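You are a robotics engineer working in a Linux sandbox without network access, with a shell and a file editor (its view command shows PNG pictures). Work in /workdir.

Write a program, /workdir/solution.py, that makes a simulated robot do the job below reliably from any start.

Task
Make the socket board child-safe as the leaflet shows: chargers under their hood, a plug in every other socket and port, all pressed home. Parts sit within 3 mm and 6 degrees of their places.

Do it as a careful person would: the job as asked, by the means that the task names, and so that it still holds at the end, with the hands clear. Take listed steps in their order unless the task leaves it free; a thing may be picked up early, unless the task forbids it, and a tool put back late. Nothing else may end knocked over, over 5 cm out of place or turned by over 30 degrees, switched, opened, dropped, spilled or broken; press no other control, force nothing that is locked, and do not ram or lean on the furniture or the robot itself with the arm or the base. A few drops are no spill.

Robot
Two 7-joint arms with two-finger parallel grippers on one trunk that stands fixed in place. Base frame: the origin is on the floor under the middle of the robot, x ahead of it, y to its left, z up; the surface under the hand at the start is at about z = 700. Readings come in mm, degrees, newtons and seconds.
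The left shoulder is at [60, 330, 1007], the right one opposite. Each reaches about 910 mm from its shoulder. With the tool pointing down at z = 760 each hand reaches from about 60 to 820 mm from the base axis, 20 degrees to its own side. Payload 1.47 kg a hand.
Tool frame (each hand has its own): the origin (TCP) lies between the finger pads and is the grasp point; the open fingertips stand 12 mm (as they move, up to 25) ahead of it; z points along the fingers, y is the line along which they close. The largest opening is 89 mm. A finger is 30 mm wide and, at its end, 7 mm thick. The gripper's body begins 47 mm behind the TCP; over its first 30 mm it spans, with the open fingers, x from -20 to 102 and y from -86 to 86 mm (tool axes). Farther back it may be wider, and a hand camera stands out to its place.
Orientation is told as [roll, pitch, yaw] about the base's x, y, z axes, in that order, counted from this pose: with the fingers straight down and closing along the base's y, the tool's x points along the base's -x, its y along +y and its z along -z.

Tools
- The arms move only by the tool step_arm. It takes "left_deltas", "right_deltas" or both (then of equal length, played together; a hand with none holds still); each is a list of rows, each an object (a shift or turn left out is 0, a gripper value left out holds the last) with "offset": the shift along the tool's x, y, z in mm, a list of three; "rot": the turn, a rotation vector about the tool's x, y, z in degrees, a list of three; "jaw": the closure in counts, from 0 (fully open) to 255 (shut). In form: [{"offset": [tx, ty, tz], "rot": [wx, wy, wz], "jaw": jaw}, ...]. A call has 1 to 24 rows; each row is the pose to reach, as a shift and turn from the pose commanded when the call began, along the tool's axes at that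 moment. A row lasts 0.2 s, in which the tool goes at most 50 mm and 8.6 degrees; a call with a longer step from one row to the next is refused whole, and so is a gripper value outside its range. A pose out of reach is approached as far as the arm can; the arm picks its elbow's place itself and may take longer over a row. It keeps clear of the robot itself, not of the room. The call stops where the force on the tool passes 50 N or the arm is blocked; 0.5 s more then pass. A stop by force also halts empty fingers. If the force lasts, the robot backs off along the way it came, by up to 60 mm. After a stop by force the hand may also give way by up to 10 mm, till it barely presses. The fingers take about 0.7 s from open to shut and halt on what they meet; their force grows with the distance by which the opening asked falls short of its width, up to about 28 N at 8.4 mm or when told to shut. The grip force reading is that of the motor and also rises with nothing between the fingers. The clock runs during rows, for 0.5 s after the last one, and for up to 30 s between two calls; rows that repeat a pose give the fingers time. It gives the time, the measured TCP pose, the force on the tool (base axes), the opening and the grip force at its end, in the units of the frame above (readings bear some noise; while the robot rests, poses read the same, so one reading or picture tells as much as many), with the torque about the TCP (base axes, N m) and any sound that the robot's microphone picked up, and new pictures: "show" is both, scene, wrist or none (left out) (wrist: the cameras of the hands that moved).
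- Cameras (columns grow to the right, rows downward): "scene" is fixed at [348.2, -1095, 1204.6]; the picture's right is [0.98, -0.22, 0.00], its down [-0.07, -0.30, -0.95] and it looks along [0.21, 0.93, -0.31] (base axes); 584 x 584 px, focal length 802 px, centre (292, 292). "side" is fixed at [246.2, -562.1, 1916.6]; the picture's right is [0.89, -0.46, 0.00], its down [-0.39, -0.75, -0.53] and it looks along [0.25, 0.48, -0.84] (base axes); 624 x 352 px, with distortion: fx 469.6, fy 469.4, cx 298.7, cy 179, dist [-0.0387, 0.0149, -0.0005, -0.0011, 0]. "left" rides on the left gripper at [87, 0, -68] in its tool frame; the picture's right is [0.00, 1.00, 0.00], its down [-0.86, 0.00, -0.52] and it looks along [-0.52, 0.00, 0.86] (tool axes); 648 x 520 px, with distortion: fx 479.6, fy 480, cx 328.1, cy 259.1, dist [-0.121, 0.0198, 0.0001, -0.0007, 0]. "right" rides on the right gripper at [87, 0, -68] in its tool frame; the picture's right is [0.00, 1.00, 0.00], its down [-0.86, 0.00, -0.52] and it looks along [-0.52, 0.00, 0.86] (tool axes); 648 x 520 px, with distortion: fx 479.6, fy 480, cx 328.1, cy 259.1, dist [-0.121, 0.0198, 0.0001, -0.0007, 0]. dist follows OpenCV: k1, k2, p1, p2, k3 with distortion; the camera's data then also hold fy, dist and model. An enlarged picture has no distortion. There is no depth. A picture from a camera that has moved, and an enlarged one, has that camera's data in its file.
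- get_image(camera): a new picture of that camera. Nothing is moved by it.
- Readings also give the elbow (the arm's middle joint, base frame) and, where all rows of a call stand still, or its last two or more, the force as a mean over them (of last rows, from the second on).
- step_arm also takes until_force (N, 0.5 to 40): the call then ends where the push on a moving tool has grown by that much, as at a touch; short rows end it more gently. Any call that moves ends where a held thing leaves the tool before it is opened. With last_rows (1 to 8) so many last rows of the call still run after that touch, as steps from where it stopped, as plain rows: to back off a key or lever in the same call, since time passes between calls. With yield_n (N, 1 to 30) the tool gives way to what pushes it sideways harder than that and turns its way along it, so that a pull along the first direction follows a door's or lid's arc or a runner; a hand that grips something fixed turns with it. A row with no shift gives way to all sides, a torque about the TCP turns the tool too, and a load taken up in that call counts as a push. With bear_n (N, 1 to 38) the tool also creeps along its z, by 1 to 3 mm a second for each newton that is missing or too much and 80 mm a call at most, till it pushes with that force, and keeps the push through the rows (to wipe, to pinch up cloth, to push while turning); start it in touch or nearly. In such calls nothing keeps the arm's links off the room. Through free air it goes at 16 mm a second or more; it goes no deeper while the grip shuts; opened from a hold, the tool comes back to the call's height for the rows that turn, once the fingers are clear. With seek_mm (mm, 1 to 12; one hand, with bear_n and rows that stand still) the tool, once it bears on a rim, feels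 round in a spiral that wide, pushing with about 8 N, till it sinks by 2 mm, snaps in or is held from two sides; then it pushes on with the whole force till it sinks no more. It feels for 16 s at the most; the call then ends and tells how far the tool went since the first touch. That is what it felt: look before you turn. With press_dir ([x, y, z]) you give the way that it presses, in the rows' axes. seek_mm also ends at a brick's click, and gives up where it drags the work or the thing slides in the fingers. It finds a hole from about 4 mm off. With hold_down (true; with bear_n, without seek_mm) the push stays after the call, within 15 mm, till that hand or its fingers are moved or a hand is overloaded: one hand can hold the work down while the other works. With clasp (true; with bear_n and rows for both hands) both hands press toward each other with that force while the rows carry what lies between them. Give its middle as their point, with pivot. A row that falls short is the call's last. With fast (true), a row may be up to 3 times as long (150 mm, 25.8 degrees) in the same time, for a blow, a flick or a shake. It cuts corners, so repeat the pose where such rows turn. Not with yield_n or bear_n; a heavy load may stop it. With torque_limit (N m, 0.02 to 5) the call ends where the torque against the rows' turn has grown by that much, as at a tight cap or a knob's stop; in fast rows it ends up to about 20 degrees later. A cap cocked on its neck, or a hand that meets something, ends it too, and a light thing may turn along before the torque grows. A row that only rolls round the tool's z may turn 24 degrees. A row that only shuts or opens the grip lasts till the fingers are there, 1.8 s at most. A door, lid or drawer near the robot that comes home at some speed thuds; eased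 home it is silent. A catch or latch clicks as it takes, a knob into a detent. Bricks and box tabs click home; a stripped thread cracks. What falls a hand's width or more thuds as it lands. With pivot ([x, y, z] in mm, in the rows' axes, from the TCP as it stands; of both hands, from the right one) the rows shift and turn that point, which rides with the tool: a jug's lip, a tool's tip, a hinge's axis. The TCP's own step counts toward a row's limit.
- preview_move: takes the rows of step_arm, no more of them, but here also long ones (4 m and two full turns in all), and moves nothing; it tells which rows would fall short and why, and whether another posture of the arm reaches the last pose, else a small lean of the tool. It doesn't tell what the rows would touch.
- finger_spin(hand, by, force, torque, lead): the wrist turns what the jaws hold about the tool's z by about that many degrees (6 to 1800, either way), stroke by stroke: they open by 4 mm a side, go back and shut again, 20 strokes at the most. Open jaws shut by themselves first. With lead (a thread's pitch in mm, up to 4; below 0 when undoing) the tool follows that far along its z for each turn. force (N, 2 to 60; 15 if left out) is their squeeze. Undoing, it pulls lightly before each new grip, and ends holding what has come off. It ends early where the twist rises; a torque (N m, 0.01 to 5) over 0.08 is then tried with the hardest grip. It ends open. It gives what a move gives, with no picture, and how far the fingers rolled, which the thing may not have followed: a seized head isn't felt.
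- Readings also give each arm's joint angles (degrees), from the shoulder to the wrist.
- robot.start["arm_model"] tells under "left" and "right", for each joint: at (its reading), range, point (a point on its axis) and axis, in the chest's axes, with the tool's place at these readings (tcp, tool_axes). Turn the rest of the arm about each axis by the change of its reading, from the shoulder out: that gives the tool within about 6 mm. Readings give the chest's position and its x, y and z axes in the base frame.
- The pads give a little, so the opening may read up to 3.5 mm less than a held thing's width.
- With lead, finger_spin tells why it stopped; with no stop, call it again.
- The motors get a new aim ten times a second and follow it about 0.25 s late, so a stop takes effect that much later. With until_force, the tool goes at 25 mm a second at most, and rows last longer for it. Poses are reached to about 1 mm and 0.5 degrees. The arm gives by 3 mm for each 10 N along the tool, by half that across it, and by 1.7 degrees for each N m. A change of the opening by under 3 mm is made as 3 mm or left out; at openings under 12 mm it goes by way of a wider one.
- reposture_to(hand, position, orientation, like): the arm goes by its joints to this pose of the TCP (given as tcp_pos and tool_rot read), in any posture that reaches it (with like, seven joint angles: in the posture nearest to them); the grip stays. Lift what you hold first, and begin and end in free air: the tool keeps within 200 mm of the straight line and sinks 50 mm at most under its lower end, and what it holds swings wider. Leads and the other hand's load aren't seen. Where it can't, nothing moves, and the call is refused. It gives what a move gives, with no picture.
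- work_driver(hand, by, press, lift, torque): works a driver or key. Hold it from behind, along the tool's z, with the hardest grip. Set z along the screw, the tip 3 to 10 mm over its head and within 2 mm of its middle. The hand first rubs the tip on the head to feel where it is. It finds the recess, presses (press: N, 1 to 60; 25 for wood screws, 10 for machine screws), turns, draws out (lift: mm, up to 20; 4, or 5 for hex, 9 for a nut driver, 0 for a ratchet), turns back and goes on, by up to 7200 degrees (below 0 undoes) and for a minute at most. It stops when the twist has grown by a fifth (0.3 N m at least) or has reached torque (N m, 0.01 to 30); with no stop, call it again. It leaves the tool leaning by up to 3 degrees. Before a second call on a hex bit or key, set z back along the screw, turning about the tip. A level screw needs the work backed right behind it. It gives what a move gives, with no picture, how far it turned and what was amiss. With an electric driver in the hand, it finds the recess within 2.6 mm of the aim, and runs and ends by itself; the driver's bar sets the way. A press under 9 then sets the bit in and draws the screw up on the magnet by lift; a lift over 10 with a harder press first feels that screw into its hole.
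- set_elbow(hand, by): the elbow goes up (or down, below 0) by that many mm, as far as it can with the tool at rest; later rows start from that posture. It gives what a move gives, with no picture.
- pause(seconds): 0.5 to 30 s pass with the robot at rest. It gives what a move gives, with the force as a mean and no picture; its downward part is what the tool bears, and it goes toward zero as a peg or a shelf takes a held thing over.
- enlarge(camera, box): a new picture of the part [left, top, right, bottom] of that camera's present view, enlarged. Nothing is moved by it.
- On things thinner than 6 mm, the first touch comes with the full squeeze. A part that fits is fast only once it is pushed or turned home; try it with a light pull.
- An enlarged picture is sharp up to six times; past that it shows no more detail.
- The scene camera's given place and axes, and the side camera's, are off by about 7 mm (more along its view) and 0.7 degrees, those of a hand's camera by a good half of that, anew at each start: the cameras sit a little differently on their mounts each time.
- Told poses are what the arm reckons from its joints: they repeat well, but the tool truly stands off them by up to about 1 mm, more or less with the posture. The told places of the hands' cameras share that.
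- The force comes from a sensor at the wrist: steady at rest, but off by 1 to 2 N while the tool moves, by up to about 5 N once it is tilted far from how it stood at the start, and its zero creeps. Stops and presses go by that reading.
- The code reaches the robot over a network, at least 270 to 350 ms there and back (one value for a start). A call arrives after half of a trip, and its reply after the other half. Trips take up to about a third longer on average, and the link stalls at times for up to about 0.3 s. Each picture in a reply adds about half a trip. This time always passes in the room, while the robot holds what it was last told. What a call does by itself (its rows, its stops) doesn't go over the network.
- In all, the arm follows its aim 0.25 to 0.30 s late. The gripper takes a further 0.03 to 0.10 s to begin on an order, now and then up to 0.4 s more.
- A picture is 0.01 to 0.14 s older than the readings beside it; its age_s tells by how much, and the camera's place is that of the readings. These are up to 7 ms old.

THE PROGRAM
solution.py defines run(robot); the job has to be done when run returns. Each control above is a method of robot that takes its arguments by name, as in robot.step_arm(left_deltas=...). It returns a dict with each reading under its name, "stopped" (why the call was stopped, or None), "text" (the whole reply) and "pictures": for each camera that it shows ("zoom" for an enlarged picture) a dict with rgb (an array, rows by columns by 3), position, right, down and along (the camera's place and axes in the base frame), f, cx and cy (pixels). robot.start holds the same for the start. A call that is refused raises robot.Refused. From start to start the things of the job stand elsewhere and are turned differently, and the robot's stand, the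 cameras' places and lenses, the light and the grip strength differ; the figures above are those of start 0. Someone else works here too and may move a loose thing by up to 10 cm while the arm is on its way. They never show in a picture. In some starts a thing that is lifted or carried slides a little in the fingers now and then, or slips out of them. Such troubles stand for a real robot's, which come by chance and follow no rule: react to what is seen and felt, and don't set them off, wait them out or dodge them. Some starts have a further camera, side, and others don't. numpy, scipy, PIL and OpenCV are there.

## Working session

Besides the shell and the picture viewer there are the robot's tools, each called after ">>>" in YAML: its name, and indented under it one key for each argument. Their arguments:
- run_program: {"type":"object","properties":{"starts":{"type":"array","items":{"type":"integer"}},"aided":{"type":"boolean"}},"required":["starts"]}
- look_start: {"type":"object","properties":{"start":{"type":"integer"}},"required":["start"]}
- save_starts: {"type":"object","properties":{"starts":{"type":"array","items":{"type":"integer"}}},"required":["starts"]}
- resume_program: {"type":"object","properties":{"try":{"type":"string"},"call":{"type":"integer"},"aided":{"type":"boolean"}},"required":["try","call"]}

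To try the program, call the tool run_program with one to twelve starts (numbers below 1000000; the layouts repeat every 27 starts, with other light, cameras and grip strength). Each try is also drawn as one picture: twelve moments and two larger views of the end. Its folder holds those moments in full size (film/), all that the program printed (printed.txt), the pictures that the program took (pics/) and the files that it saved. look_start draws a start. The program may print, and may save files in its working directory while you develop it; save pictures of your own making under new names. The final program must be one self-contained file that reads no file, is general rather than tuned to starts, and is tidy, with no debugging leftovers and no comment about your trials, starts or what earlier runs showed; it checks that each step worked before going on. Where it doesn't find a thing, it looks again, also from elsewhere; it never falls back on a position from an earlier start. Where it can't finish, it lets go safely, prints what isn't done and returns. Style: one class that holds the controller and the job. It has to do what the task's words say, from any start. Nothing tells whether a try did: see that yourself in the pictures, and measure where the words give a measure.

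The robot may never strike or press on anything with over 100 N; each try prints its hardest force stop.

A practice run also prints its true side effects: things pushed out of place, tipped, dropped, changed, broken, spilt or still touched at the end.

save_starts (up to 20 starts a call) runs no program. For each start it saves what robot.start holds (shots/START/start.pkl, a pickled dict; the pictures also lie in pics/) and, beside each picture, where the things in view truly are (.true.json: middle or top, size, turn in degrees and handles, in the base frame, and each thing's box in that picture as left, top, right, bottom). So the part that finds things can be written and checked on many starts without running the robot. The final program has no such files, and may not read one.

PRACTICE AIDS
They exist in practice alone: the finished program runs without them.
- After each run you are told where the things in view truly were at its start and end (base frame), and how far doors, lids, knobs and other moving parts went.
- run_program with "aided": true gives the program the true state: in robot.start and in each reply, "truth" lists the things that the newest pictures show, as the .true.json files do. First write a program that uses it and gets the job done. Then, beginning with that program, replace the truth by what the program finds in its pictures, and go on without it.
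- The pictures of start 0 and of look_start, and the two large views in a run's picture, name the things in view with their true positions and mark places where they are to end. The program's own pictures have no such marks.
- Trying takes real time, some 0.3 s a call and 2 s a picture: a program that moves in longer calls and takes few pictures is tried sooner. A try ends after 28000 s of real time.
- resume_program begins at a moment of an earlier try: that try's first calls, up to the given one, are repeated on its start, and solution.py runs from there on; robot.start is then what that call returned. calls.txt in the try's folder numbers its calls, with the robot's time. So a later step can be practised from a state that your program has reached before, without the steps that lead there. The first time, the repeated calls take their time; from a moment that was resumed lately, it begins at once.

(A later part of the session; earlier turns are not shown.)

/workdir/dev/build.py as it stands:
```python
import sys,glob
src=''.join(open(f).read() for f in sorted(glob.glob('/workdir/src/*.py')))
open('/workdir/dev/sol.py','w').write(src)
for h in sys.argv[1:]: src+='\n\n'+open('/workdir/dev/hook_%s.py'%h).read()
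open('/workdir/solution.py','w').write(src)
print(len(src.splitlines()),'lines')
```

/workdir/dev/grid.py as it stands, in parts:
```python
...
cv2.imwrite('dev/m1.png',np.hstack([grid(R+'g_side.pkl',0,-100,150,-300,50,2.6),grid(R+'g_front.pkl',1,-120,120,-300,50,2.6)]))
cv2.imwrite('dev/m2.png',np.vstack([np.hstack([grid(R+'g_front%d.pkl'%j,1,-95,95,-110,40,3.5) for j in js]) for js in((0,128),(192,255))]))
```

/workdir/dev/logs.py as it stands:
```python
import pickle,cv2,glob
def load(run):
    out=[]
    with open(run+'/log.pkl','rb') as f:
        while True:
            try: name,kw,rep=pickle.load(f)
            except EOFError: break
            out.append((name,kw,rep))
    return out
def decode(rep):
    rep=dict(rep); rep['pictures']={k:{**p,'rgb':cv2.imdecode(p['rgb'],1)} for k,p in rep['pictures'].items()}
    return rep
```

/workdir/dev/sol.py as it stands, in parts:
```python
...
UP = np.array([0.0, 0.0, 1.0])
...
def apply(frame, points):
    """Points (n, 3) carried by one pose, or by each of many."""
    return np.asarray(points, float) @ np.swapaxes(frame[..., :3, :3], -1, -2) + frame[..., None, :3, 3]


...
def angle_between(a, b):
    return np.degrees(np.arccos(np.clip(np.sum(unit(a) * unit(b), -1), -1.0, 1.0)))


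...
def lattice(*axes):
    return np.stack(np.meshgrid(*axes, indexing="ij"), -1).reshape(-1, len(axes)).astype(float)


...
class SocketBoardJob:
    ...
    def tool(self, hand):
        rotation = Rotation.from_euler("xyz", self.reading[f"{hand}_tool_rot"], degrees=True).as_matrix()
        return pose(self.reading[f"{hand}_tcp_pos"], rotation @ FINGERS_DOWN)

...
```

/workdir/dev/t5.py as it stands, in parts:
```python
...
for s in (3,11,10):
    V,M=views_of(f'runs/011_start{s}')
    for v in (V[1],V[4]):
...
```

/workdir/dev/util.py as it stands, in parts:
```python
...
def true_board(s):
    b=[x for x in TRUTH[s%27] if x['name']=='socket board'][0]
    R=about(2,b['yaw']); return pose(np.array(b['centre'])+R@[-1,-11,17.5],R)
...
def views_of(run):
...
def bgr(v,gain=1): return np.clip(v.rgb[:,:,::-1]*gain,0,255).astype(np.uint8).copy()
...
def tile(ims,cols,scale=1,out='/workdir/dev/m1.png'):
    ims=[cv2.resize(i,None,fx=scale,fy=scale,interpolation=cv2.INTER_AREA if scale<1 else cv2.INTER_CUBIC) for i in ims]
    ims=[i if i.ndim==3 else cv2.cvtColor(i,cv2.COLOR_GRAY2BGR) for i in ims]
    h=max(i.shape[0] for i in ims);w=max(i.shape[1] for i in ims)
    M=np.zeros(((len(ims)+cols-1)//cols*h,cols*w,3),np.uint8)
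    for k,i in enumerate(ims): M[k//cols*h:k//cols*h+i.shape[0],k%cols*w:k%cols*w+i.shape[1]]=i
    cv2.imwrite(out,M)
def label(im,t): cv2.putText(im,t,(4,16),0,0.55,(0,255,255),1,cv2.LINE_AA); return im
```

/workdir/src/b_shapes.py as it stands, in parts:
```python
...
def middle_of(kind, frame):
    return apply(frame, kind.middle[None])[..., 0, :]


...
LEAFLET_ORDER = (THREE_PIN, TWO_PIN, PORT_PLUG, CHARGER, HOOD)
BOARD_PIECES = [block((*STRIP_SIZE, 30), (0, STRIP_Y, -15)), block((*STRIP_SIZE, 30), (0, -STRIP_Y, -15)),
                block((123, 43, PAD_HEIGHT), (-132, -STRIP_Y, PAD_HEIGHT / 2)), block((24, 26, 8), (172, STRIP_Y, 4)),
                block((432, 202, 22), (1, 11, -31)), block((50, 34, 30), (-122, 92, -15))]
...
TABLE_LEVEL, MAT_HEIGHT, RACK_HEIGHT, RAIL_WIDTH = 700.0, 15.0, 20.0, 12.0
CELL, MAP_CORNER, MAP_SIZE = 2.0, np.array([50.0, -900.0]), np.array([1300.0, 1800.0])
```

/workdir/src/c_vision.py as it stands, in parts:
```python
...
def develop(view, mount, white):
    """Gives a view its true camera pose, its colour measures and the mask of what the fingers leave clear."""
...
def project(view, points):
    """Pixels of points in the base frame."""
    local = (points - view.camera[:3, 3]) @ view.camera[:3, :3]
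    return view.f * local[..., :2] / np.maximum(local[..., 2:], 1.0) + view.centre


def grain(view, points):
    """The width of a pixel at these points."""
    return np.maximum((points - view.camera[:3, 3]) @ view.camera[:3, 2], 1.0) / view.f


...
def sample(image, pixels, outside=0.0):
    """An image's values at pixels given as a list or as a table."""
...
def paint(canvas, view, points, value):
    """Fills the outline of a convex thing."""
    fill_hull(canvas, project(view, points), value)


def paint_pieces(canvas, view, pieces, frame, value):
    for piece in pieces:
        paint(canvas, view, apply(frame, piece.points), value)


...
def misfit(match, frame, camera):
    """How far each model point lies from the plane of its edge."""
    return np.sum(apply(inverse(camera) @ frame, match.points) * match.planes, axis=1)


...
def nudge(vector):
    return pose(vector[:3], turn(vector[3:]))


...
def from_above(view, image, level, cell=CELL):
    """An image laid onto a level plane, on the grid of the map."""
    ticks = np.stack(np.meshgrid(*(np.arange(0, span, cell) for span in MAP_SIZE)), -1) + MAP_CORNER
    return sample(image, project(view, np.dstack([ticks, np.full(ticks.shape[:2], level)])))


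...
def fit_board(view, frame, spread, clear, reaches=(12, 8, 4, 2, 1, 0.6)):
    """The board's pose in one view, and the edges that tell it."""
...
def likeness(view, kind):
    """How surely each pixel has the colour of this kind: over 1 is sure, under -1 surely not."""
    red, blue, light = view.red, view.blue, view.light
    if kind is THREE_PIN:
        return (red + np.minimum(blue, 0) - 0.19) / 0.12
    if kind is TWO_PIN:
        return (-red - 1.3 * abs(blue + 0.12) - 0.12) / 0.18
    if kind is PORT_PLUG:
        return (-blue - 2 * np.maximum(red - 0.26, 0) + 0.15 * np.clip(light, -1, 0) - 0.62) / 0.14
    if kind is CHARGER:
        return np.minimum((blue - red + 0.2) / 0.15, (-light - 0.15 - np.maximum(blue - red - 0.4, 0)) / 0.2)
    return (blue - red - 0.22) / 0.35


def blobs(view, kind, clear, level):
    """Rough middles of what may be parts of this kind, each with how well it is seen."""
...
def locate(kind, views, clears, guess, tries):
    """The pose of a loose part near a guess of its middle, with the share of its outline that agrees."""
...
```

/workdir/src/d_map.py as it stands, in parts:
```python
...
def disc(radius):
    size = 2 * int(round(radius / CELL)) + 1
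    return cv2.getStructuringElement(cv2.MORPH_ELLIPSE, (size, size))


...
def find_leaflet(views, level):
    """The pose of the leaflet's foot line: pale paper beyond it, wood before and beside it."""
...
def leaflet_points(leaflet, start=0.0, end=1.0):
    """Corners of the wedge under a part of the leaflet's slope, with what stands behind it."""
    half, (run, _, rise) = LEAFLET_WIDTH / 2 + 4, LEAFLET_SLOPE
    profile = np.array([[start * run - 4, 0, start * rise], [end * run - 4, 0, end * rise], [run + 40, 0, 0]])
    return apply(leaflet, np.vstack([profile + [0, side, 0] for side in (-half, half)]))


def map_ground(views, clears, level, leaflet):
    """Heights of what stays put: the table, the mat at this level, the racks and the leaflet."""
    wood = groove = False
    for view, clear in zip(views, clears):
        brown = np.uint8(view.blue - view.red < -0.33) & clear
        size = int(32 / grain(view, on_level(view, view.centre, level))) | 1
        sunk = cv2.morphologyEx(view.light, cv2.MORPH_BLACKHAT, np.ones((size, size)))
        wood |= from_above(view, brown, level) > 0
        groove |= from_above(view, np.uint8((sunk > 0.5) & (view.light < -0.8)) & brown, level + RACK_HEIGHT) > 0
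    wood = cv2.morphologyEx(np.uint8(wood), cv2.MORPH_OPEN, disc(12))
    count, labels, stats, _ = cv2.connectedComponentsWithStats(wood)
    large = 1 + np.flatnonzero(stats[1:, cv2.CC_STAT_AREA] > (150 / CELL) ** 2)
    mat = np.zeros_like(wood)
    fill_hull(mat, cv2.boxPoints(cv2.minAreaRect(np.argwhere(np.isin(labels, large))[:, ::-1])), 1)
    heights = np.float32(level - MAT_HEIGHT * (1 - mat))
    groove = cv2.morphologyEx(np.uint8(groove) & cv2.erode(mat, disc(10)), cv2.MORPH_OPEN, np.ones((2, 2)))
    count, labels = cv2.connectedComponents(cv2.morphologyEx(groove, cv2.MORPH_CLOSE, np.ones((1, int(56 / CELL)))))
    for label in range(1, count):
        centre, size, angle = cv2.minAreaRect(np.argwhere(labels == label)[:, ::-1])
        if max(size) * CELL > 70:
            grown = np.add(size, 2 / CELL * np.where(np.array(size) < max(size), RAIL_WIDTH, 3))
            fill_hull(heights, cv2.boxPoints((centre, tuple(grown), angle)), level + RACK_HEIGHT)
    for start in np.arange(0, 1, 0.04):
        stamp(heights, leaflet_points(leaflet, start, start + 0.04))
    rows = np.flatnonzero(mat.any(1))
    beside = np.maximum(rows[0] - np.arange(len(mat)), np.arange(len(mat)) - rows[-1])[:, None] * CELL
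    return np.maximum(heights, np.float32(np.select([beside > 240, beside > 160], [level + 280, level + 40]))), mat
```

View /workdir/dev/m1.png

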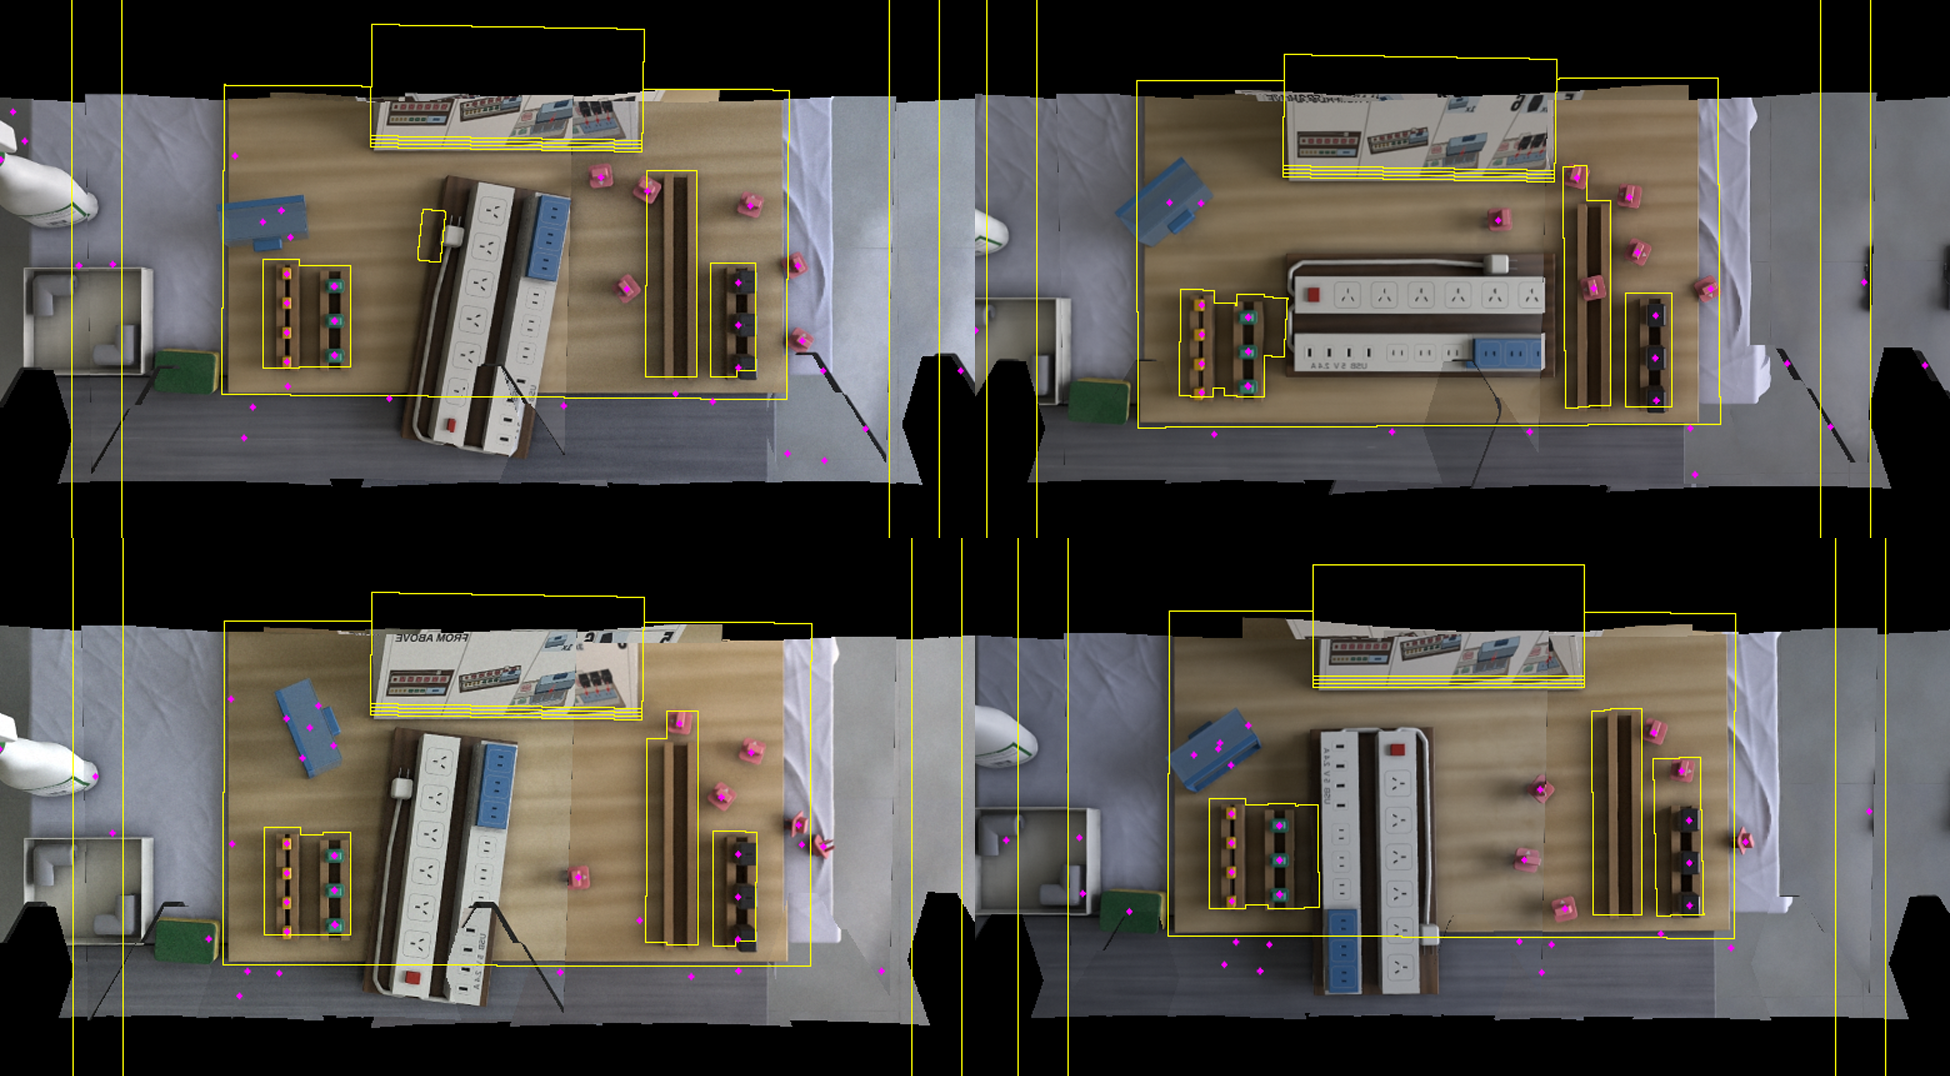

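```bash
cd /workdir; python - <<'E'
s=open('src/d_map.py').read()
s=s.replace('''        brown = np.uint8(view.blue - view.red < -0.33) & clear
''','''        brown = np.uint8((view.blue - view.red < -0.33) & (view.blue < -0.2) & (view.blue > -0.75)) & clear
''').replace('''        sunk = cv2.morphologyEx(view.light, cv2.MORPH_BLACKHAT, np.ones((size, size)))
''','''        flanks = np.where(cv2.erode(brown, np.ones((3, 3))), view.light, np.float32(-3))
        sunk = cv2.morphologyEx(flanks, cv2.MORPH_CLOSE, np.ones((size, size))) - view.light
''')
i=s.index('    groove = cv2.morphologyEx(np.uint8(groove)'); j=s.index('    for start in np.arange(0, 1, 0.04)')
s=s[:i]+'''    groove = cv2.morphologyEx(np.uint8(groove) & cv2.erode(mat, disc(10)), cv2.MORPH_OPEN, np.ones((2, 5)))
    groove = cv2.morphologyEx(groove, cv2.MORPH_CLOSE, np.ones((1, int(50 / CELL))))
    groove = cv2.morphologyEx(groove, cv2.MORPH_OPEN, np.ones((1, int(70 / CELL))))
    heights[cv2.dilate(groove, np.ones((int(2 * RAIL_WIDTH / CELL) + 1, 5))) > 0] = level + RACK_HEIGHT
'''+s[j:]
open('src/d_map.py','w').write(s)
s=open('src/c_vision.py').read()
s=s.replace('''        return np.minimum((blue - red + 0.2) / 0.15, (-light - 0.15 - np.maximum(blue - red - 0.4, 0)) / 0.2)
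''','''        tint = np.minimum(blue - red + 0.2, blue + 0.6 * red + 0.15)
        return np.minimum(tint / 0.13, (-light - 0.3 - 1.5 * np.maximum(blue - red - 0.35, 0)) / 0.2)
''')
open('src/c_vision.py','w').write(s)
E
python dev/build.py
cat >> dev/util.py <<'E'
def draw(im,v,kind,frame,col=(0,255,0)):
    for p in kind.pieces:
        h=cv2.convexHull(np.int32(np.clip(project(v,apply(frame,p.points)),-9999,9999)*8)); cv2.polylines(im,[h],True,col,1,cv2.LINE_AA,3)
    if kind.mark is not None: cv2.polylines(im,[np.int32(project(v,apply(frame,kind.mark))*8)],True,(255,255,0),1,cv2.LINE_AA,3)
def cutview(v,P,half,size=200):
    sc=size/(2*half/grain(v,P)); sh=size/2-sc*project(v,P)
    im=cv2.warpAffine(bgr(v),np.c_[np.eye(2)*sc,sh],(size,size),flags=cv2.INTER_CUBIC)
    return im,SimpleNamespace(f=v.f*sc,centre=v.centre*sc+sh,camera=v.camera)
def describe(kind,f):
    return '%s tilt %.0f yaw %.0f'%(np.round(middle_of(kind,f),1),angle_between(f[:3,2],UP),np.degrees(np.arctan2(f[1,0],f[0,0])))
E
cat > dev/t6.py <<'E'
from util import *
ims=[];cuts=[]
for s in (3,10,11,12):
    V,M=views_of(f'runs/011_start{s}'); T=true_board(s)
    for h,vs in (('left',V[:3]),('right',V[3:])):
        ms=[fit_board(v,T,[20,20,5,1,1,5],v.clear)[1] for v in vs[1:]]
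        r=least_squares(lambda c:np.concatenate([misfit(m,T,m.view.tool@M[h]@nudge(c)) for m in ms]+[c/[3,3,3,.3,.3,.3]]),np.zeros(6),loss='soft_l1')
        for v in vs: develop(v,M[h]@nudge(r.x),np.ones(3))
    leaf=find_leaflet([V[2],V[5]],715)
    C=[]
    for v in V:
        c=v.clear.copy(); paint_pieces(c,v,BOARD_PIECES,T,0); paint(c,v,leaflet_points(leaf),0); C.append(c)
    H,mat=map_ground(V,C,715,leaf)
    o=np.zeros(H.shape+(3,),np.uint8)
    for k in (0,3,2,5,1,4):
        v=V[k]; m=from_above(v,v.clear,730)>0; o[m]=from_above(v,bgr(v),730)[m]
    e=cv2.morphologyEx(np.minimum(H,760),cv2.MORPH_GRADIENT,np.ones((2,2)))>3; o[e]=(0,255,255)
    ims.append(np.rot90(o[:,170:530])[:,160:-120].copy())
    if s in(11,12):
      for kind in LEAFLET_ORDER:
        B=sorted([b for v,c in zip(V,C) for b in blobs(v,kind,c,735)],key=lambda b:-b[0]); K=[]
        for q,p in B:
            if q>0 and all(np.linalg.norm(p-k[1])>kind.radius for k in K): K.append((q,p))
        for q,p in K:
            ok=[i for i,v in enumerate(V) if sample(C[i],project(v,p+lattice([-15,15],[-15,15],[0]))).all()]
            ok=sorted(ok,key=lambda i:np.linalg.norm(V[i].camera[:3,3]-p))[:3]
            if not ok: continue
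            t=time.time(); f,a=locate(kind,[V[i] for i in ok],[C[i] for i in ok],p,5)
            print(s,kind.name,len(ok),describe(kind,f),'%.2f %.1fs'%(a,time.time()-t))
            im,cv=cutview(V[ok[-1]],middle_of(kind,f),kind.radius*1.3,160); draw(im,cv,kind,f); cuts.append(label(im,'%.2f'%a))
tile(ims,2,1.1); tile(cuts,11,1,'dev/m2.png')
E
python dev/t6.py
```

```text
928 lines
11 three-pin plug 2 [709.8 498.8 725.6] tilt 42 yaw -22 0.21 0.9s
11 three-pin plug 2 [674.1 537.  716.8] tilt 135 yaw 145 0.20 1.0s
11 three-pin plug 3 [626.6 144.4 730.5] tilt 177 yaw -96 0.32 1.4s
11 three-pin plug 3 [754.4 372.7 733.7] tilt 177 yaw -145 0.33 1.3s
11 three-pin plug 2 [826.3 420.7 732.7] tilt 176 yaw -162 0.34 0.9s
11 three-pin plug 3 [872.  306.7 732.9] tilt 177 yaw 8 0.23 0.9s
11 two-pin plug 3 [ 660.9 -245.9  741.6] tilt 1 yaw 90 0.35 0.6s
11 two-pin plug 3 [ 606.5 -245.5  742. ] tilt 1 yaw 90 0.41 0.6s
11 two-pin plug 1 [ 549.3 -244.9  735.8] tilt 1 yaw 90 0.38 0.2s
11 two-pin plug 1 [ 831.2 -784.2  737.7] tilt 62 yaw -120 0.15 0.2s
11 port plug 3 [ 679.6 -321.1  741.6] tilt 6 yaw 91 0.35 0.5s
11 port plug 3 [ 633.4 -320.9  741.2] tilt 7 yaw 90 0.27 0.5s
11 port plug 3 [ 587.4 -320.8  741.8] tilt 4 yaw 89 0.19 0.5s
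11 port plug 3 [ 541.5 -320.8  742.1] tilt 2 yaw 86 0.18 0.5s
11 charger 2 [678.4 510.3 708.6] tilt 0 yaw 96 0.11 0.2s
11 charger 3 [665.6 403.4 749.6] tilt 177 yaw -90 0.23 0.3s
11 charger 3 [600.7 403.1 748.2] tilt 3 yaw 91 0.22 0.4s
11 charger 2 [534.7 405.8 760.7] tilt 10 yaw 0 0.26 0.3s
11 charger 3 [ 876.5 -310.2  705.9] tilt 179 yaw -113 0.14 0.5s
11 charger 1 [695.9 810.4 732.9] tilt 90 yaw -119 0.08 0.2s
11 charger 1 [747.  824.1 741.3] tilt 90 yaw -169 0.08 0.2s
11 hood 3 [ 857.9 -285.9  741.4] tilt 91 yaw 161 0.19 0.6s
12 three-pin plug 2 [683.6 453.  722.4] tilt 44 yaw -46 0.18 0.9s
12 three-pin plug 3 [653.   98.2 732.1] tilt 178 yaw -170 0.27 1.3s
12 three-pin plug 3 [766.2 123.8 729.6] tilt 178 yaw -49 0.28 1.3s
12 three-pin plug 3 [576.8 162.8 730.7] tilt 173 yaw 164 0.25 1.4s
12 three-pin plug 3 [797.1 350.  728.4] tilt 177 yaw 102 0.19 1.3s
12 three-pin plug 3 [858.  304.8 729. ] tilt 178 yaw -161 0.18 1.6s
12 two-pin plug 3 [ 708.3 -293.5  740.4] tilt 1 yaw 90 0.24 0.8s
12 two-pin plug 3 [ 653.3 -292.9  740.9] tilt 1 yaw 89 0.26 0.8s
12 two-pin plug 3 [ 599.  -292.8  741.5] tilt 1 yaw 90 0.26 0.8s
12 port plug 3 [ 681.3 -369.8  740.2] tilt 3 yaw 90 0.23 0.7s
12 port plug 3 [ 727.  -369.8  739.9] tilt 176 yaw -90 0.19 0.7s
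12 port plug 3 [ 634.8 -369.1  740.9] tilt 174 yaw -90 0.19 0.7s
12 port plug 3 [ 589.  -369.   741.7] tilt 179 yaw -92 0.18 0.7s
12 charger 3 [714.9 354.8 750.6] tilt 178 yaw -90 0.23 0.5s
12 charger 3 [651.2 357.8 760.8] tilt 177 yaw -91 0.22 0.5s
12 charger 3 [587.  357.9 760.5] tilt 6 yaw 99 0.10 0.5s
12 charger 2 [519.8 420.  720.9] tilt 2 yaw 45 0.03 0.4s
12 charger 2 [420.2 213.3 682.1] tilt 0 yaw 0 0.00 0.4s
12 charger 1 [717.1 784.9 734.4] tilt 90 yaw 60 0.03 0.2s
12 charger 1 [766.1 800.8 740.8] tilt 91 yaw -57 0.18 0.2s
12 charger 3 [ 829.3 -357.   726.6] tilt 177 yaw -37 0.16 0.5s
12 charger 1 [905.7 858.8 739.8] tilt 0 yaw 150 0.02 0.2s
12 hood 1 [ 567.4 -533.7  736. ] tilt 90 yaw -169 0.16 0.2s
12 hood 2 [ 825.2 -394.5  744.3] tilt 92 yaw 55 0.37 0.5s
```

View /workdir/dev/m1.png

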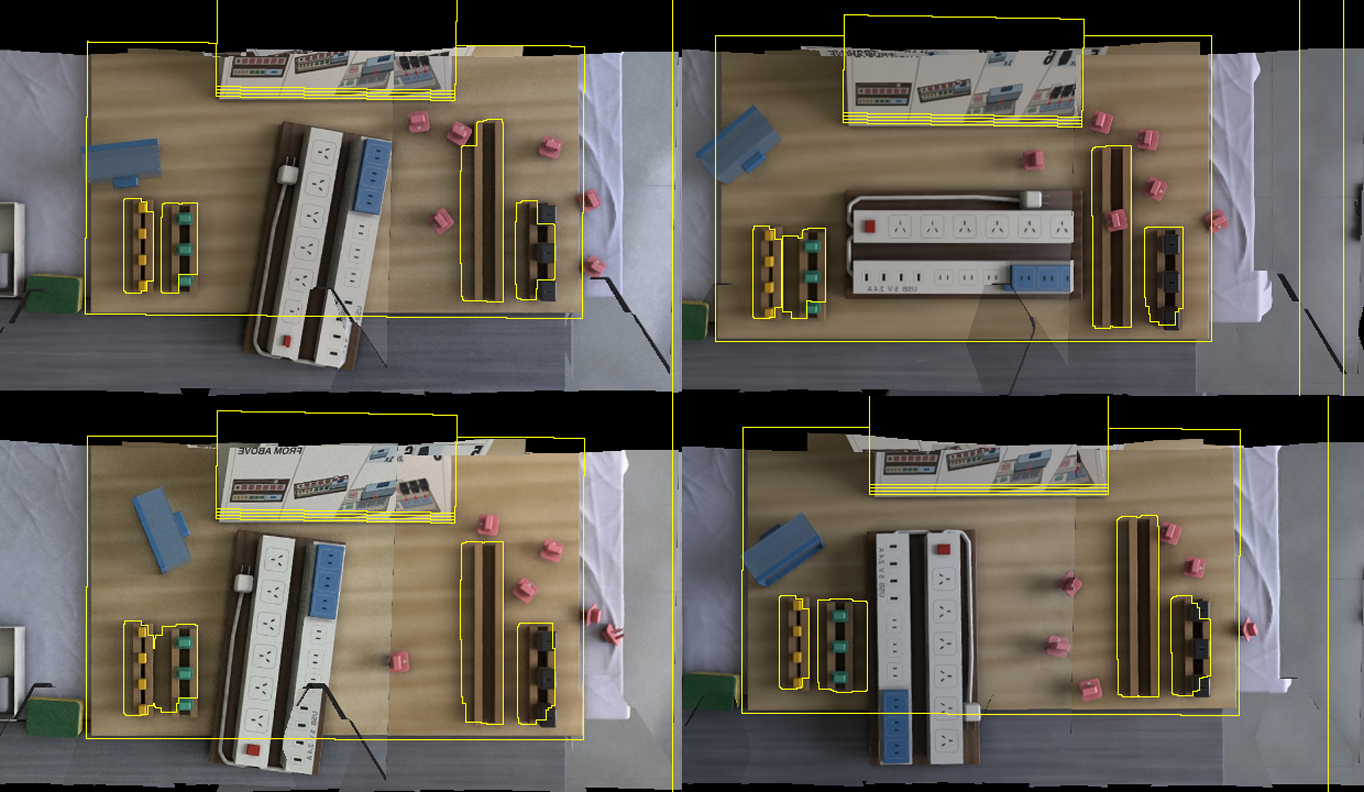

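View /workdir/dev/m2.png

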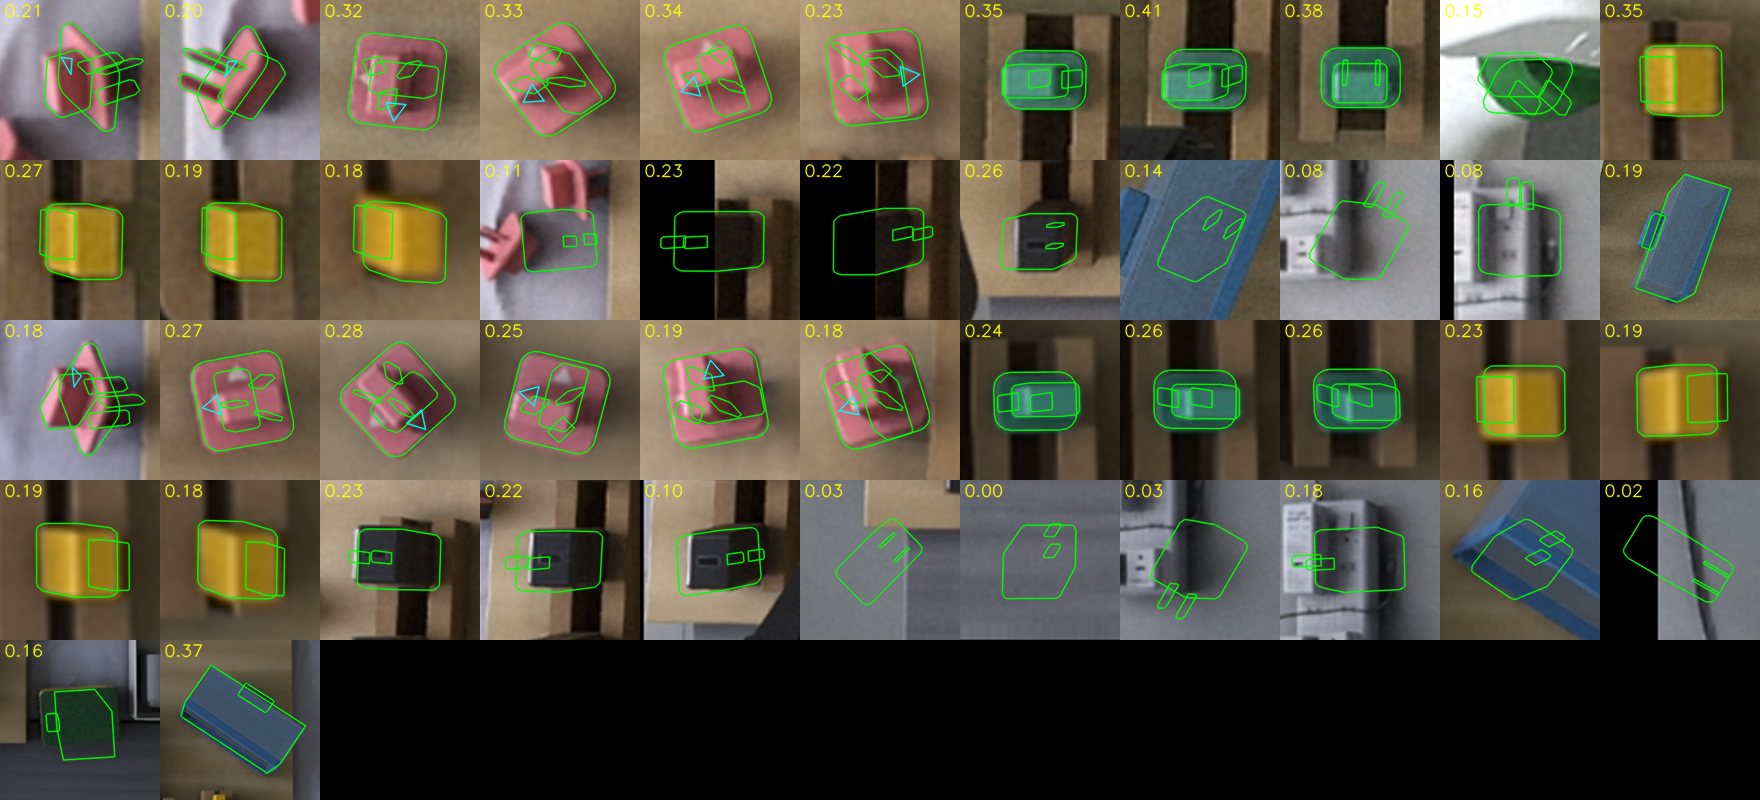

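```bash
cd /workdir
grep -n "" runs/008_start0/printed.txt | cut -c1-190 | sed -n 1,48p; sed -n '/^def run/,$p' runs/008_start0/solution.py | head -70
```

```text
1:jaw 26 25.5 0.1
2:jaw 0 12.0 27.6
3:grasp 9.9 [646.9, 308.1, 764.2] [-0.2, -0.1, 90.2] F [-0.5, -0.4, -0.1] T [0.06, -0.08, -0.01] 12.0 None [("left joints allow a turn about the tool's z of", [120.0, -300.0])]
4:err [ 0.0183147  -0.24212676 -0.62971969]
5:18  18.2 26.9 [638.0, 105.4, 804.9] [0.1, 0.3, 158.0] F [-0.6, -0.2, -0.1] T [0.02, -0.11, -0.01] 12.0 None [("left joints allow a turn about the tool's z of", [200.0, -200.0])]
6:16  16.2 28.0 [638.3, 105.5, 802.9] [0.1, 0.3, 158.0] F [-0.6, 0.0, -0.4] T [0.0, -0.1, 0.0] 12.0 None [("left joints allow a turn about the tool's z of", [200.0, -200.0])]
7:14  14.1 29.0 [638.2, 105.4, 800.8] [0.1, 0.3, 158.0] F [-0.7, 0.3, -0.5] T [-0.04, -0.11, -0.01] 12.0 None [("left joints allow a turn about the tool's z of", [200.0, -200.0])]
8:12  12.0 30.1 [637.9, 105.3, 798.7] [0.1, 0.3, 158.0] F [-1.4, -0.1, -0.1] T [0.01, -0.03, 0.0] 12.0 None [("left joints allow a turn about the tool's z of", [200.0, -200.0])]
9:10  11.6 31.1 [637.9, 105.3, 798.3] [0.1, 0.3, 158.0] F [-1.7, -0.1, 1.1] T [0.01, -0.07, 0.01] 12.0 None [("left joints allow a turn about the tool's z of", [200.0, -200.0])]
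10:8  10.4 32.2 [638.0, 105.5, 797.1] [0.1, 0.3, 158.0] F [-2.0, 0.3, 3.3] T [0.03, 0.0, 0.01] 12.0 None [("left joints allow a turn about the tool's z of", [200.0, -200.0])]
11:6  9.5 33.2 [637.9, 105.4, 796.2] [0.1, 0.3, 158.0] F [-3.0, 0.8, 5.5] T [0.05, 0.06, -0.01] 12.0 None [("left joints allow a turn about the tool's z of", [200.0, -200.0])]
12:4  6.4 34.4 [637.7, 105.4, 793.1] [0.1, 0.3, 158.0] F [-2.5, 0.6, 3.4] T [0.01, 0.01, 0.0] 12.0 None [("left joints allow a turn about the tool's z of", [200.0, -200.0])]
13:2  5.2 35.4 [637.9, 105.3, 791.9] [0.1, 0.3, 158.0] F [-3.2, 1.0, 4.8] T [0.01, 0.01, 0.0] 12.0 None [("left joints allow a turn about the tool's z of", [200.0, -200.0])]
14:0  4.8 36.5 [638.0, 105.3, 791.5] [0.1, 0.3, 158.0] F [-3.9, 1.4, 6.4] T [0.02, 0.08, 0.0] 12.0 None [("left joints allow a turn about the tool's z of", [200.0, -200.0])]
15:-2  4.0 37.6 [638.1, 105.3, 790.7] [0.1, 0.3, 158.0] F [-5.0, 2.0, 8.9] T [0.02, 0.15, 0.0] 12.0 None [("left joints allow a turn about the tool's z of", [200.0, -200.0])]
16:-4  3.5 38.6 [638.2, 105.3, 790.2] [0.1, 0.2, 158.0] F [-6.6, 2.6, 11.1] T [0.02, 0.17, -0.01] 12.0 None [("left joints allow a turn about the tool's z of", [200.0, -200.0])]
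17:-6  3.0 39.7 [638.1, 105.4, 789.7] [0.1, 0.2, 158.0] F [-7.7, 2.8, 13.8] T [0.1, 0.28, -0.01] 12.0 None [("left joints allow a turn about the tool's z of", [200.0, -200.0])]
18:-8  2.6 40.7 [638.2, 105.3, 789.3] [0.1, 0.2, 158.0] F [-8.8, 3.4, 15.7] T [0.1, 0.31, -0.01] 12.0 None [("left joints allow a turn about the tool's z of", [200.0, -200.0])]
19:-10  -1.4 41.8 [638.3, 105.3, 785.3] [0.1, 0.2, 158.0] F [-7.6, 2.7, 13.5] T [0.09, 0.19, -0.02] 12.0 None [("left joints allow a turn about the tool's z of", [200.0, -200.0]), ('heard', 
20:relax 44.1 [638.1, 105.2, 785.4] [0.0, 0.4, 158.0] F [2.1, -1.4, -4.2] T [0.02, -0.18, 0.0] 12.0 None [("left joints allow a turn about the tool's z of", [200.0, -200.0])]
21:jaw 20 20.1 0.0
22:jaw 26 26.1 0.1
23:jaw 0 12.0 27.9
24:grasp 56.3 [532.7, 308.1, 764.5] [0.2, 0.2, 90.1] F [-0.4, -0.4, -0.1] T [0.06, -0.07, -0.01] 12.0 None [("left joints allow a turn about the tool's z of", [130.0, -300.0])]
25:err [0.28940585 0.12709807 1.09742858]
26:18  17.8 73.0 [481.9, 168.5, 803.3] [0.0, 0.5, 158.0] F [-1.5, -1.3, 0.4] T [-0.09, -0.02, -0.01] 12.0 None [("left joints allow a turn about the tool's z of", [220.0, -180.0])]
27:16  16.0 74.0 [481.5, 168.2, 801.5] [-0.1, 0.5, 158.1] F [-1.2, -0.9, 1.0] T [-0.02, -0.05, -0.01] 12.0 None [("left joints allow a turn about the tool's z of", [220.0, -180.0])]
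28:14  15.2 75.1 [481.8, 168.1, 800.7] [-0.1, 0.5, 158.1] F [-1.8, -0.4, 3.1] T [0.06, -0.01, -0.01] 12.0 None [("left joints allow a turn about the tool's z of", [220.0, -180.0])]
29:12  13.8 76.1 [481.8, 168.2, 799.3] [-0.1, 0.5, 158.1] F [-2.9, -0.1, 5.4] T [0.12, 0.03, -0.01] 12.0 None [("left joints allow a turn about the tool's z of", [220.0, -180.0])]
30:10  11.0 77.2 [481.7, 168.3, 796.5] [-0.1, 0.5, 158.1] F [-1.9, -0.1, 2.9] T [0.05, 0.0, -0.01] 12.0 None [("left joints allow a turn about the tool's z of", [220.0, -180.0])]
31:8  9.7 78.2 [481.6, 168.2, 795.2] [-0.1, 0.5, 158.1] F [-2.5, 0.1, 4.1] T [0.05, -0.01, -0.02] 12.0 None [("left joints allow a turn about the tool's z of", [220.0, -180.0])]
32:6  8.9 79.3 [481.8, 168.2, 794.4] [-0.1, 0.5, 158.1] F [-3.5, 0.6, 7.1] T [0.08, 0.11, -0.03] 12.0 None [("left joints allow a turn about the tool's z of", [220.0, -180.0])]
33:4  8.0 80.3 [481.8, 168.0, 793.5] [-0.1, 0.4, 158.1] F [-4.7, 1.0, 9.6] T [0.11, 0.14, -0.03] 12.0 None [("left joints allow a turn about the tool's z of", [220.0, -180.0])]
34:2  7.4 81.4 [482.0, 168.2, 792.9] [-0.1, 0.4, 158.1] F [-6.1, 1.8, 12.6] T [0.1, 0.2, -0.03] 12.0 None [("left joints allow a turn about the tool's z of", [220.0, -220.0])]
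35:0  4.6 82.4 [481.7, 167.9, 790.1] [-0.1, 0.4, 158.1] F [-4.7, 1.5, 10.8] T [0.08, 0.21, -0.03] 12.0 None [("left joints allow a turn about the tool's z of", [220.0, -220.0])]
36:-2  3.3 83.5 [482.1, 168.1, 788.8] [-0.1, 0.4, 158.1] F [-4.9, 1.7, 11.8] T [0.07, 0.23, -0.03] 12.0 None [("left joints allow a turn about the tool's z of", [220.0, -220.0]), ('heard', '
37:-4  3.2 84.5 [482.2, 168.0, 788.7] [-0.2, 0.2, 158.1] F [-7.3, 2.8, 17.4] T [0.1, 0.35, -0.04] 12.0 None [("left joints allow a turn about the tool's z of", [220.0, -220.0])]
38:-6  3.1 85.6 [482.3, 168.0, 788.6] [-0.2, 0.2, 158.1] F [-8.5, 3.2, 19.8] T [0.13, 0.38, -0.03] 12.0 None [("left joints allow a turn about the tool's z of", [220.0, -220.0])]
39:-8  3.1 86.7 [482.4, 167.9, 788.6] [-0.2, 0.2, 158.1] F [-10.4, 4.0, 24.1] T [0.15, 0.41, -0.04] 12.0 None [("left joints allow a turn about the tool's z of", [220.0, -220.0])]
40:-10  3.0 87.7 [482.5, 167.9, 788.5] [-0.1, 0.4, 158.1] F [-12.9, 3.5, 28.5] T [0.12, 0.38, -0.03] 12.0 None [("left joints allow a turn about the tool's z of", [220.0, -220.0])]
41:relax 90.0 [482.5, 168.0, 788.5] [-0.2, 0.6, 158.1] F [-1.6, 0.5, 6.0] T [0.04, 0.06, -0.05] 12.0 None [("left joints allow a turn about the tool's z of", [220.0, -220.0])]
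42:jaw 20 20.1 0.0
43:jaw 50 50.1 0.0
44:jaw 0 33.9 28.0
45:grasp 102.2 [599.3, 404.8, 782.6] [0.0, 0.1, 90.2] F [-0.3, 0.3, 0.1] T [-0.05, -0.04, 0.0] 33.9 None [("left joints allow a turn about the tool's z of", [110.0, -310.0])]
46:err [ 0.42301695  0.48646572 -0.01904977]
47:18  17.6 117.3 [475.6, 74.8, 829.1] [0.0, 0.5, 158.0] F [-0.3, 0.1, -0.8] T [-0.01, -0.05, 0.0] 33.9 None [("left joints allow a turn about the tool's z of", [220.0, -170.0])]
48:16  15.5 118.3 [475.5, 74.9, 827.0] [0.0, 0.5, 158.0] F [-0.5, -0.1, -0.7] T [0.03, -0.08, 0.0] 33.9 None [("left joints allow a turn about the tool's z of", [220.0, -170.0])]
def run(robot):
    b=B(robot)
    sc=robot.start['pictures']['scene']
    BR=Rot.from_euler('xyz',[.11,-.4,-21.94],degrees=True).as_matrix();BP=np.array([614.26,67.64,756.74])+BR@[.4,0,0]
    rep(b,'right',[400,-450,1050.],rpy2R([0,0,-90]))
    def job(h,name,P,yaw,w,tipz,base,sock,syaw):
        R=rpy2R([0,0,yaw]); z=tipz+tip(w)
        rep(b,h,[P[0],P[1],880],R); jaw(b,h,w+16)
        b.move(h,[P[0],P[1],z]); jaw(b,h,0); say(b,h,'grasp')
        b.move(h,[P[0],P[1],880])
        p=shot(b,h,name+'_hand'); zoomat(b,h,p,[P[0],P[1],880-35],name+'_handz',120)
        Q=np.array([480,-60 if h=='right' else 60,900.])
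        for k,y in enumerate((77.3,167.3) if h=='left' else (-102.7,-192.7)):
            rep(b,h,Q,rpy2R([0,0,y])); zoomat(b,'scene',sc,Q-[0,0,38],name+'_side%d'%k,48)
        S=BP+BR@sock; R=BR@rpy2R([0,0,syaw]); up=BR[:,2]; G=S+up*(z-base)
        rep(b,h,G+up*80,R); b.move(h,G+up*22); 
        e=G+up*22-b.pose(h)[0]; b.move(h,G+up*22+e); G=G+e; print('err',G-e+up*22-b.pose(h)[0])
        p=shot(b,h,name+'_hover');zoomat(b,h,p,S+up*12,name+'_hoverz',120)
        for d in np.arange(18,-12,-2.):
            b.move(h,G+up*d); say(b,h,'%.0f  %.1f'%(d,(b.pose(h)[0]-G+e)@up))
            if b.last[h+'_wrist_force'][2]>32: break
        p=shot(b,h,name+'_in')
        b.move(h,G+up*1);say(b,h,'relax')
        jaw(b,h,w+10); b.move(h,G+up*100)
        rep(b,h,[400,400 if h=='left' else -400,1000],rpy2R([0,0,90 if h=='left' else -90]))
    job('left','three',[647,308],90,10,739.5,735,[8,44,0],180)
    job('left','three2',[533,308],90,10,739.5,735,[-160,44,0],180)
    job('left','charger',[600,405],90,34,758,735,[-131,-44,8],180)
    job('right','two',[605,-245],-90,12,739.5,735,[2,-44,0],-180)
    job('right','port',[587,-320],-90,18,739,735,[88,-44,0],-180)
    print(robot.get_image(camera='scene')['truth'])
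```

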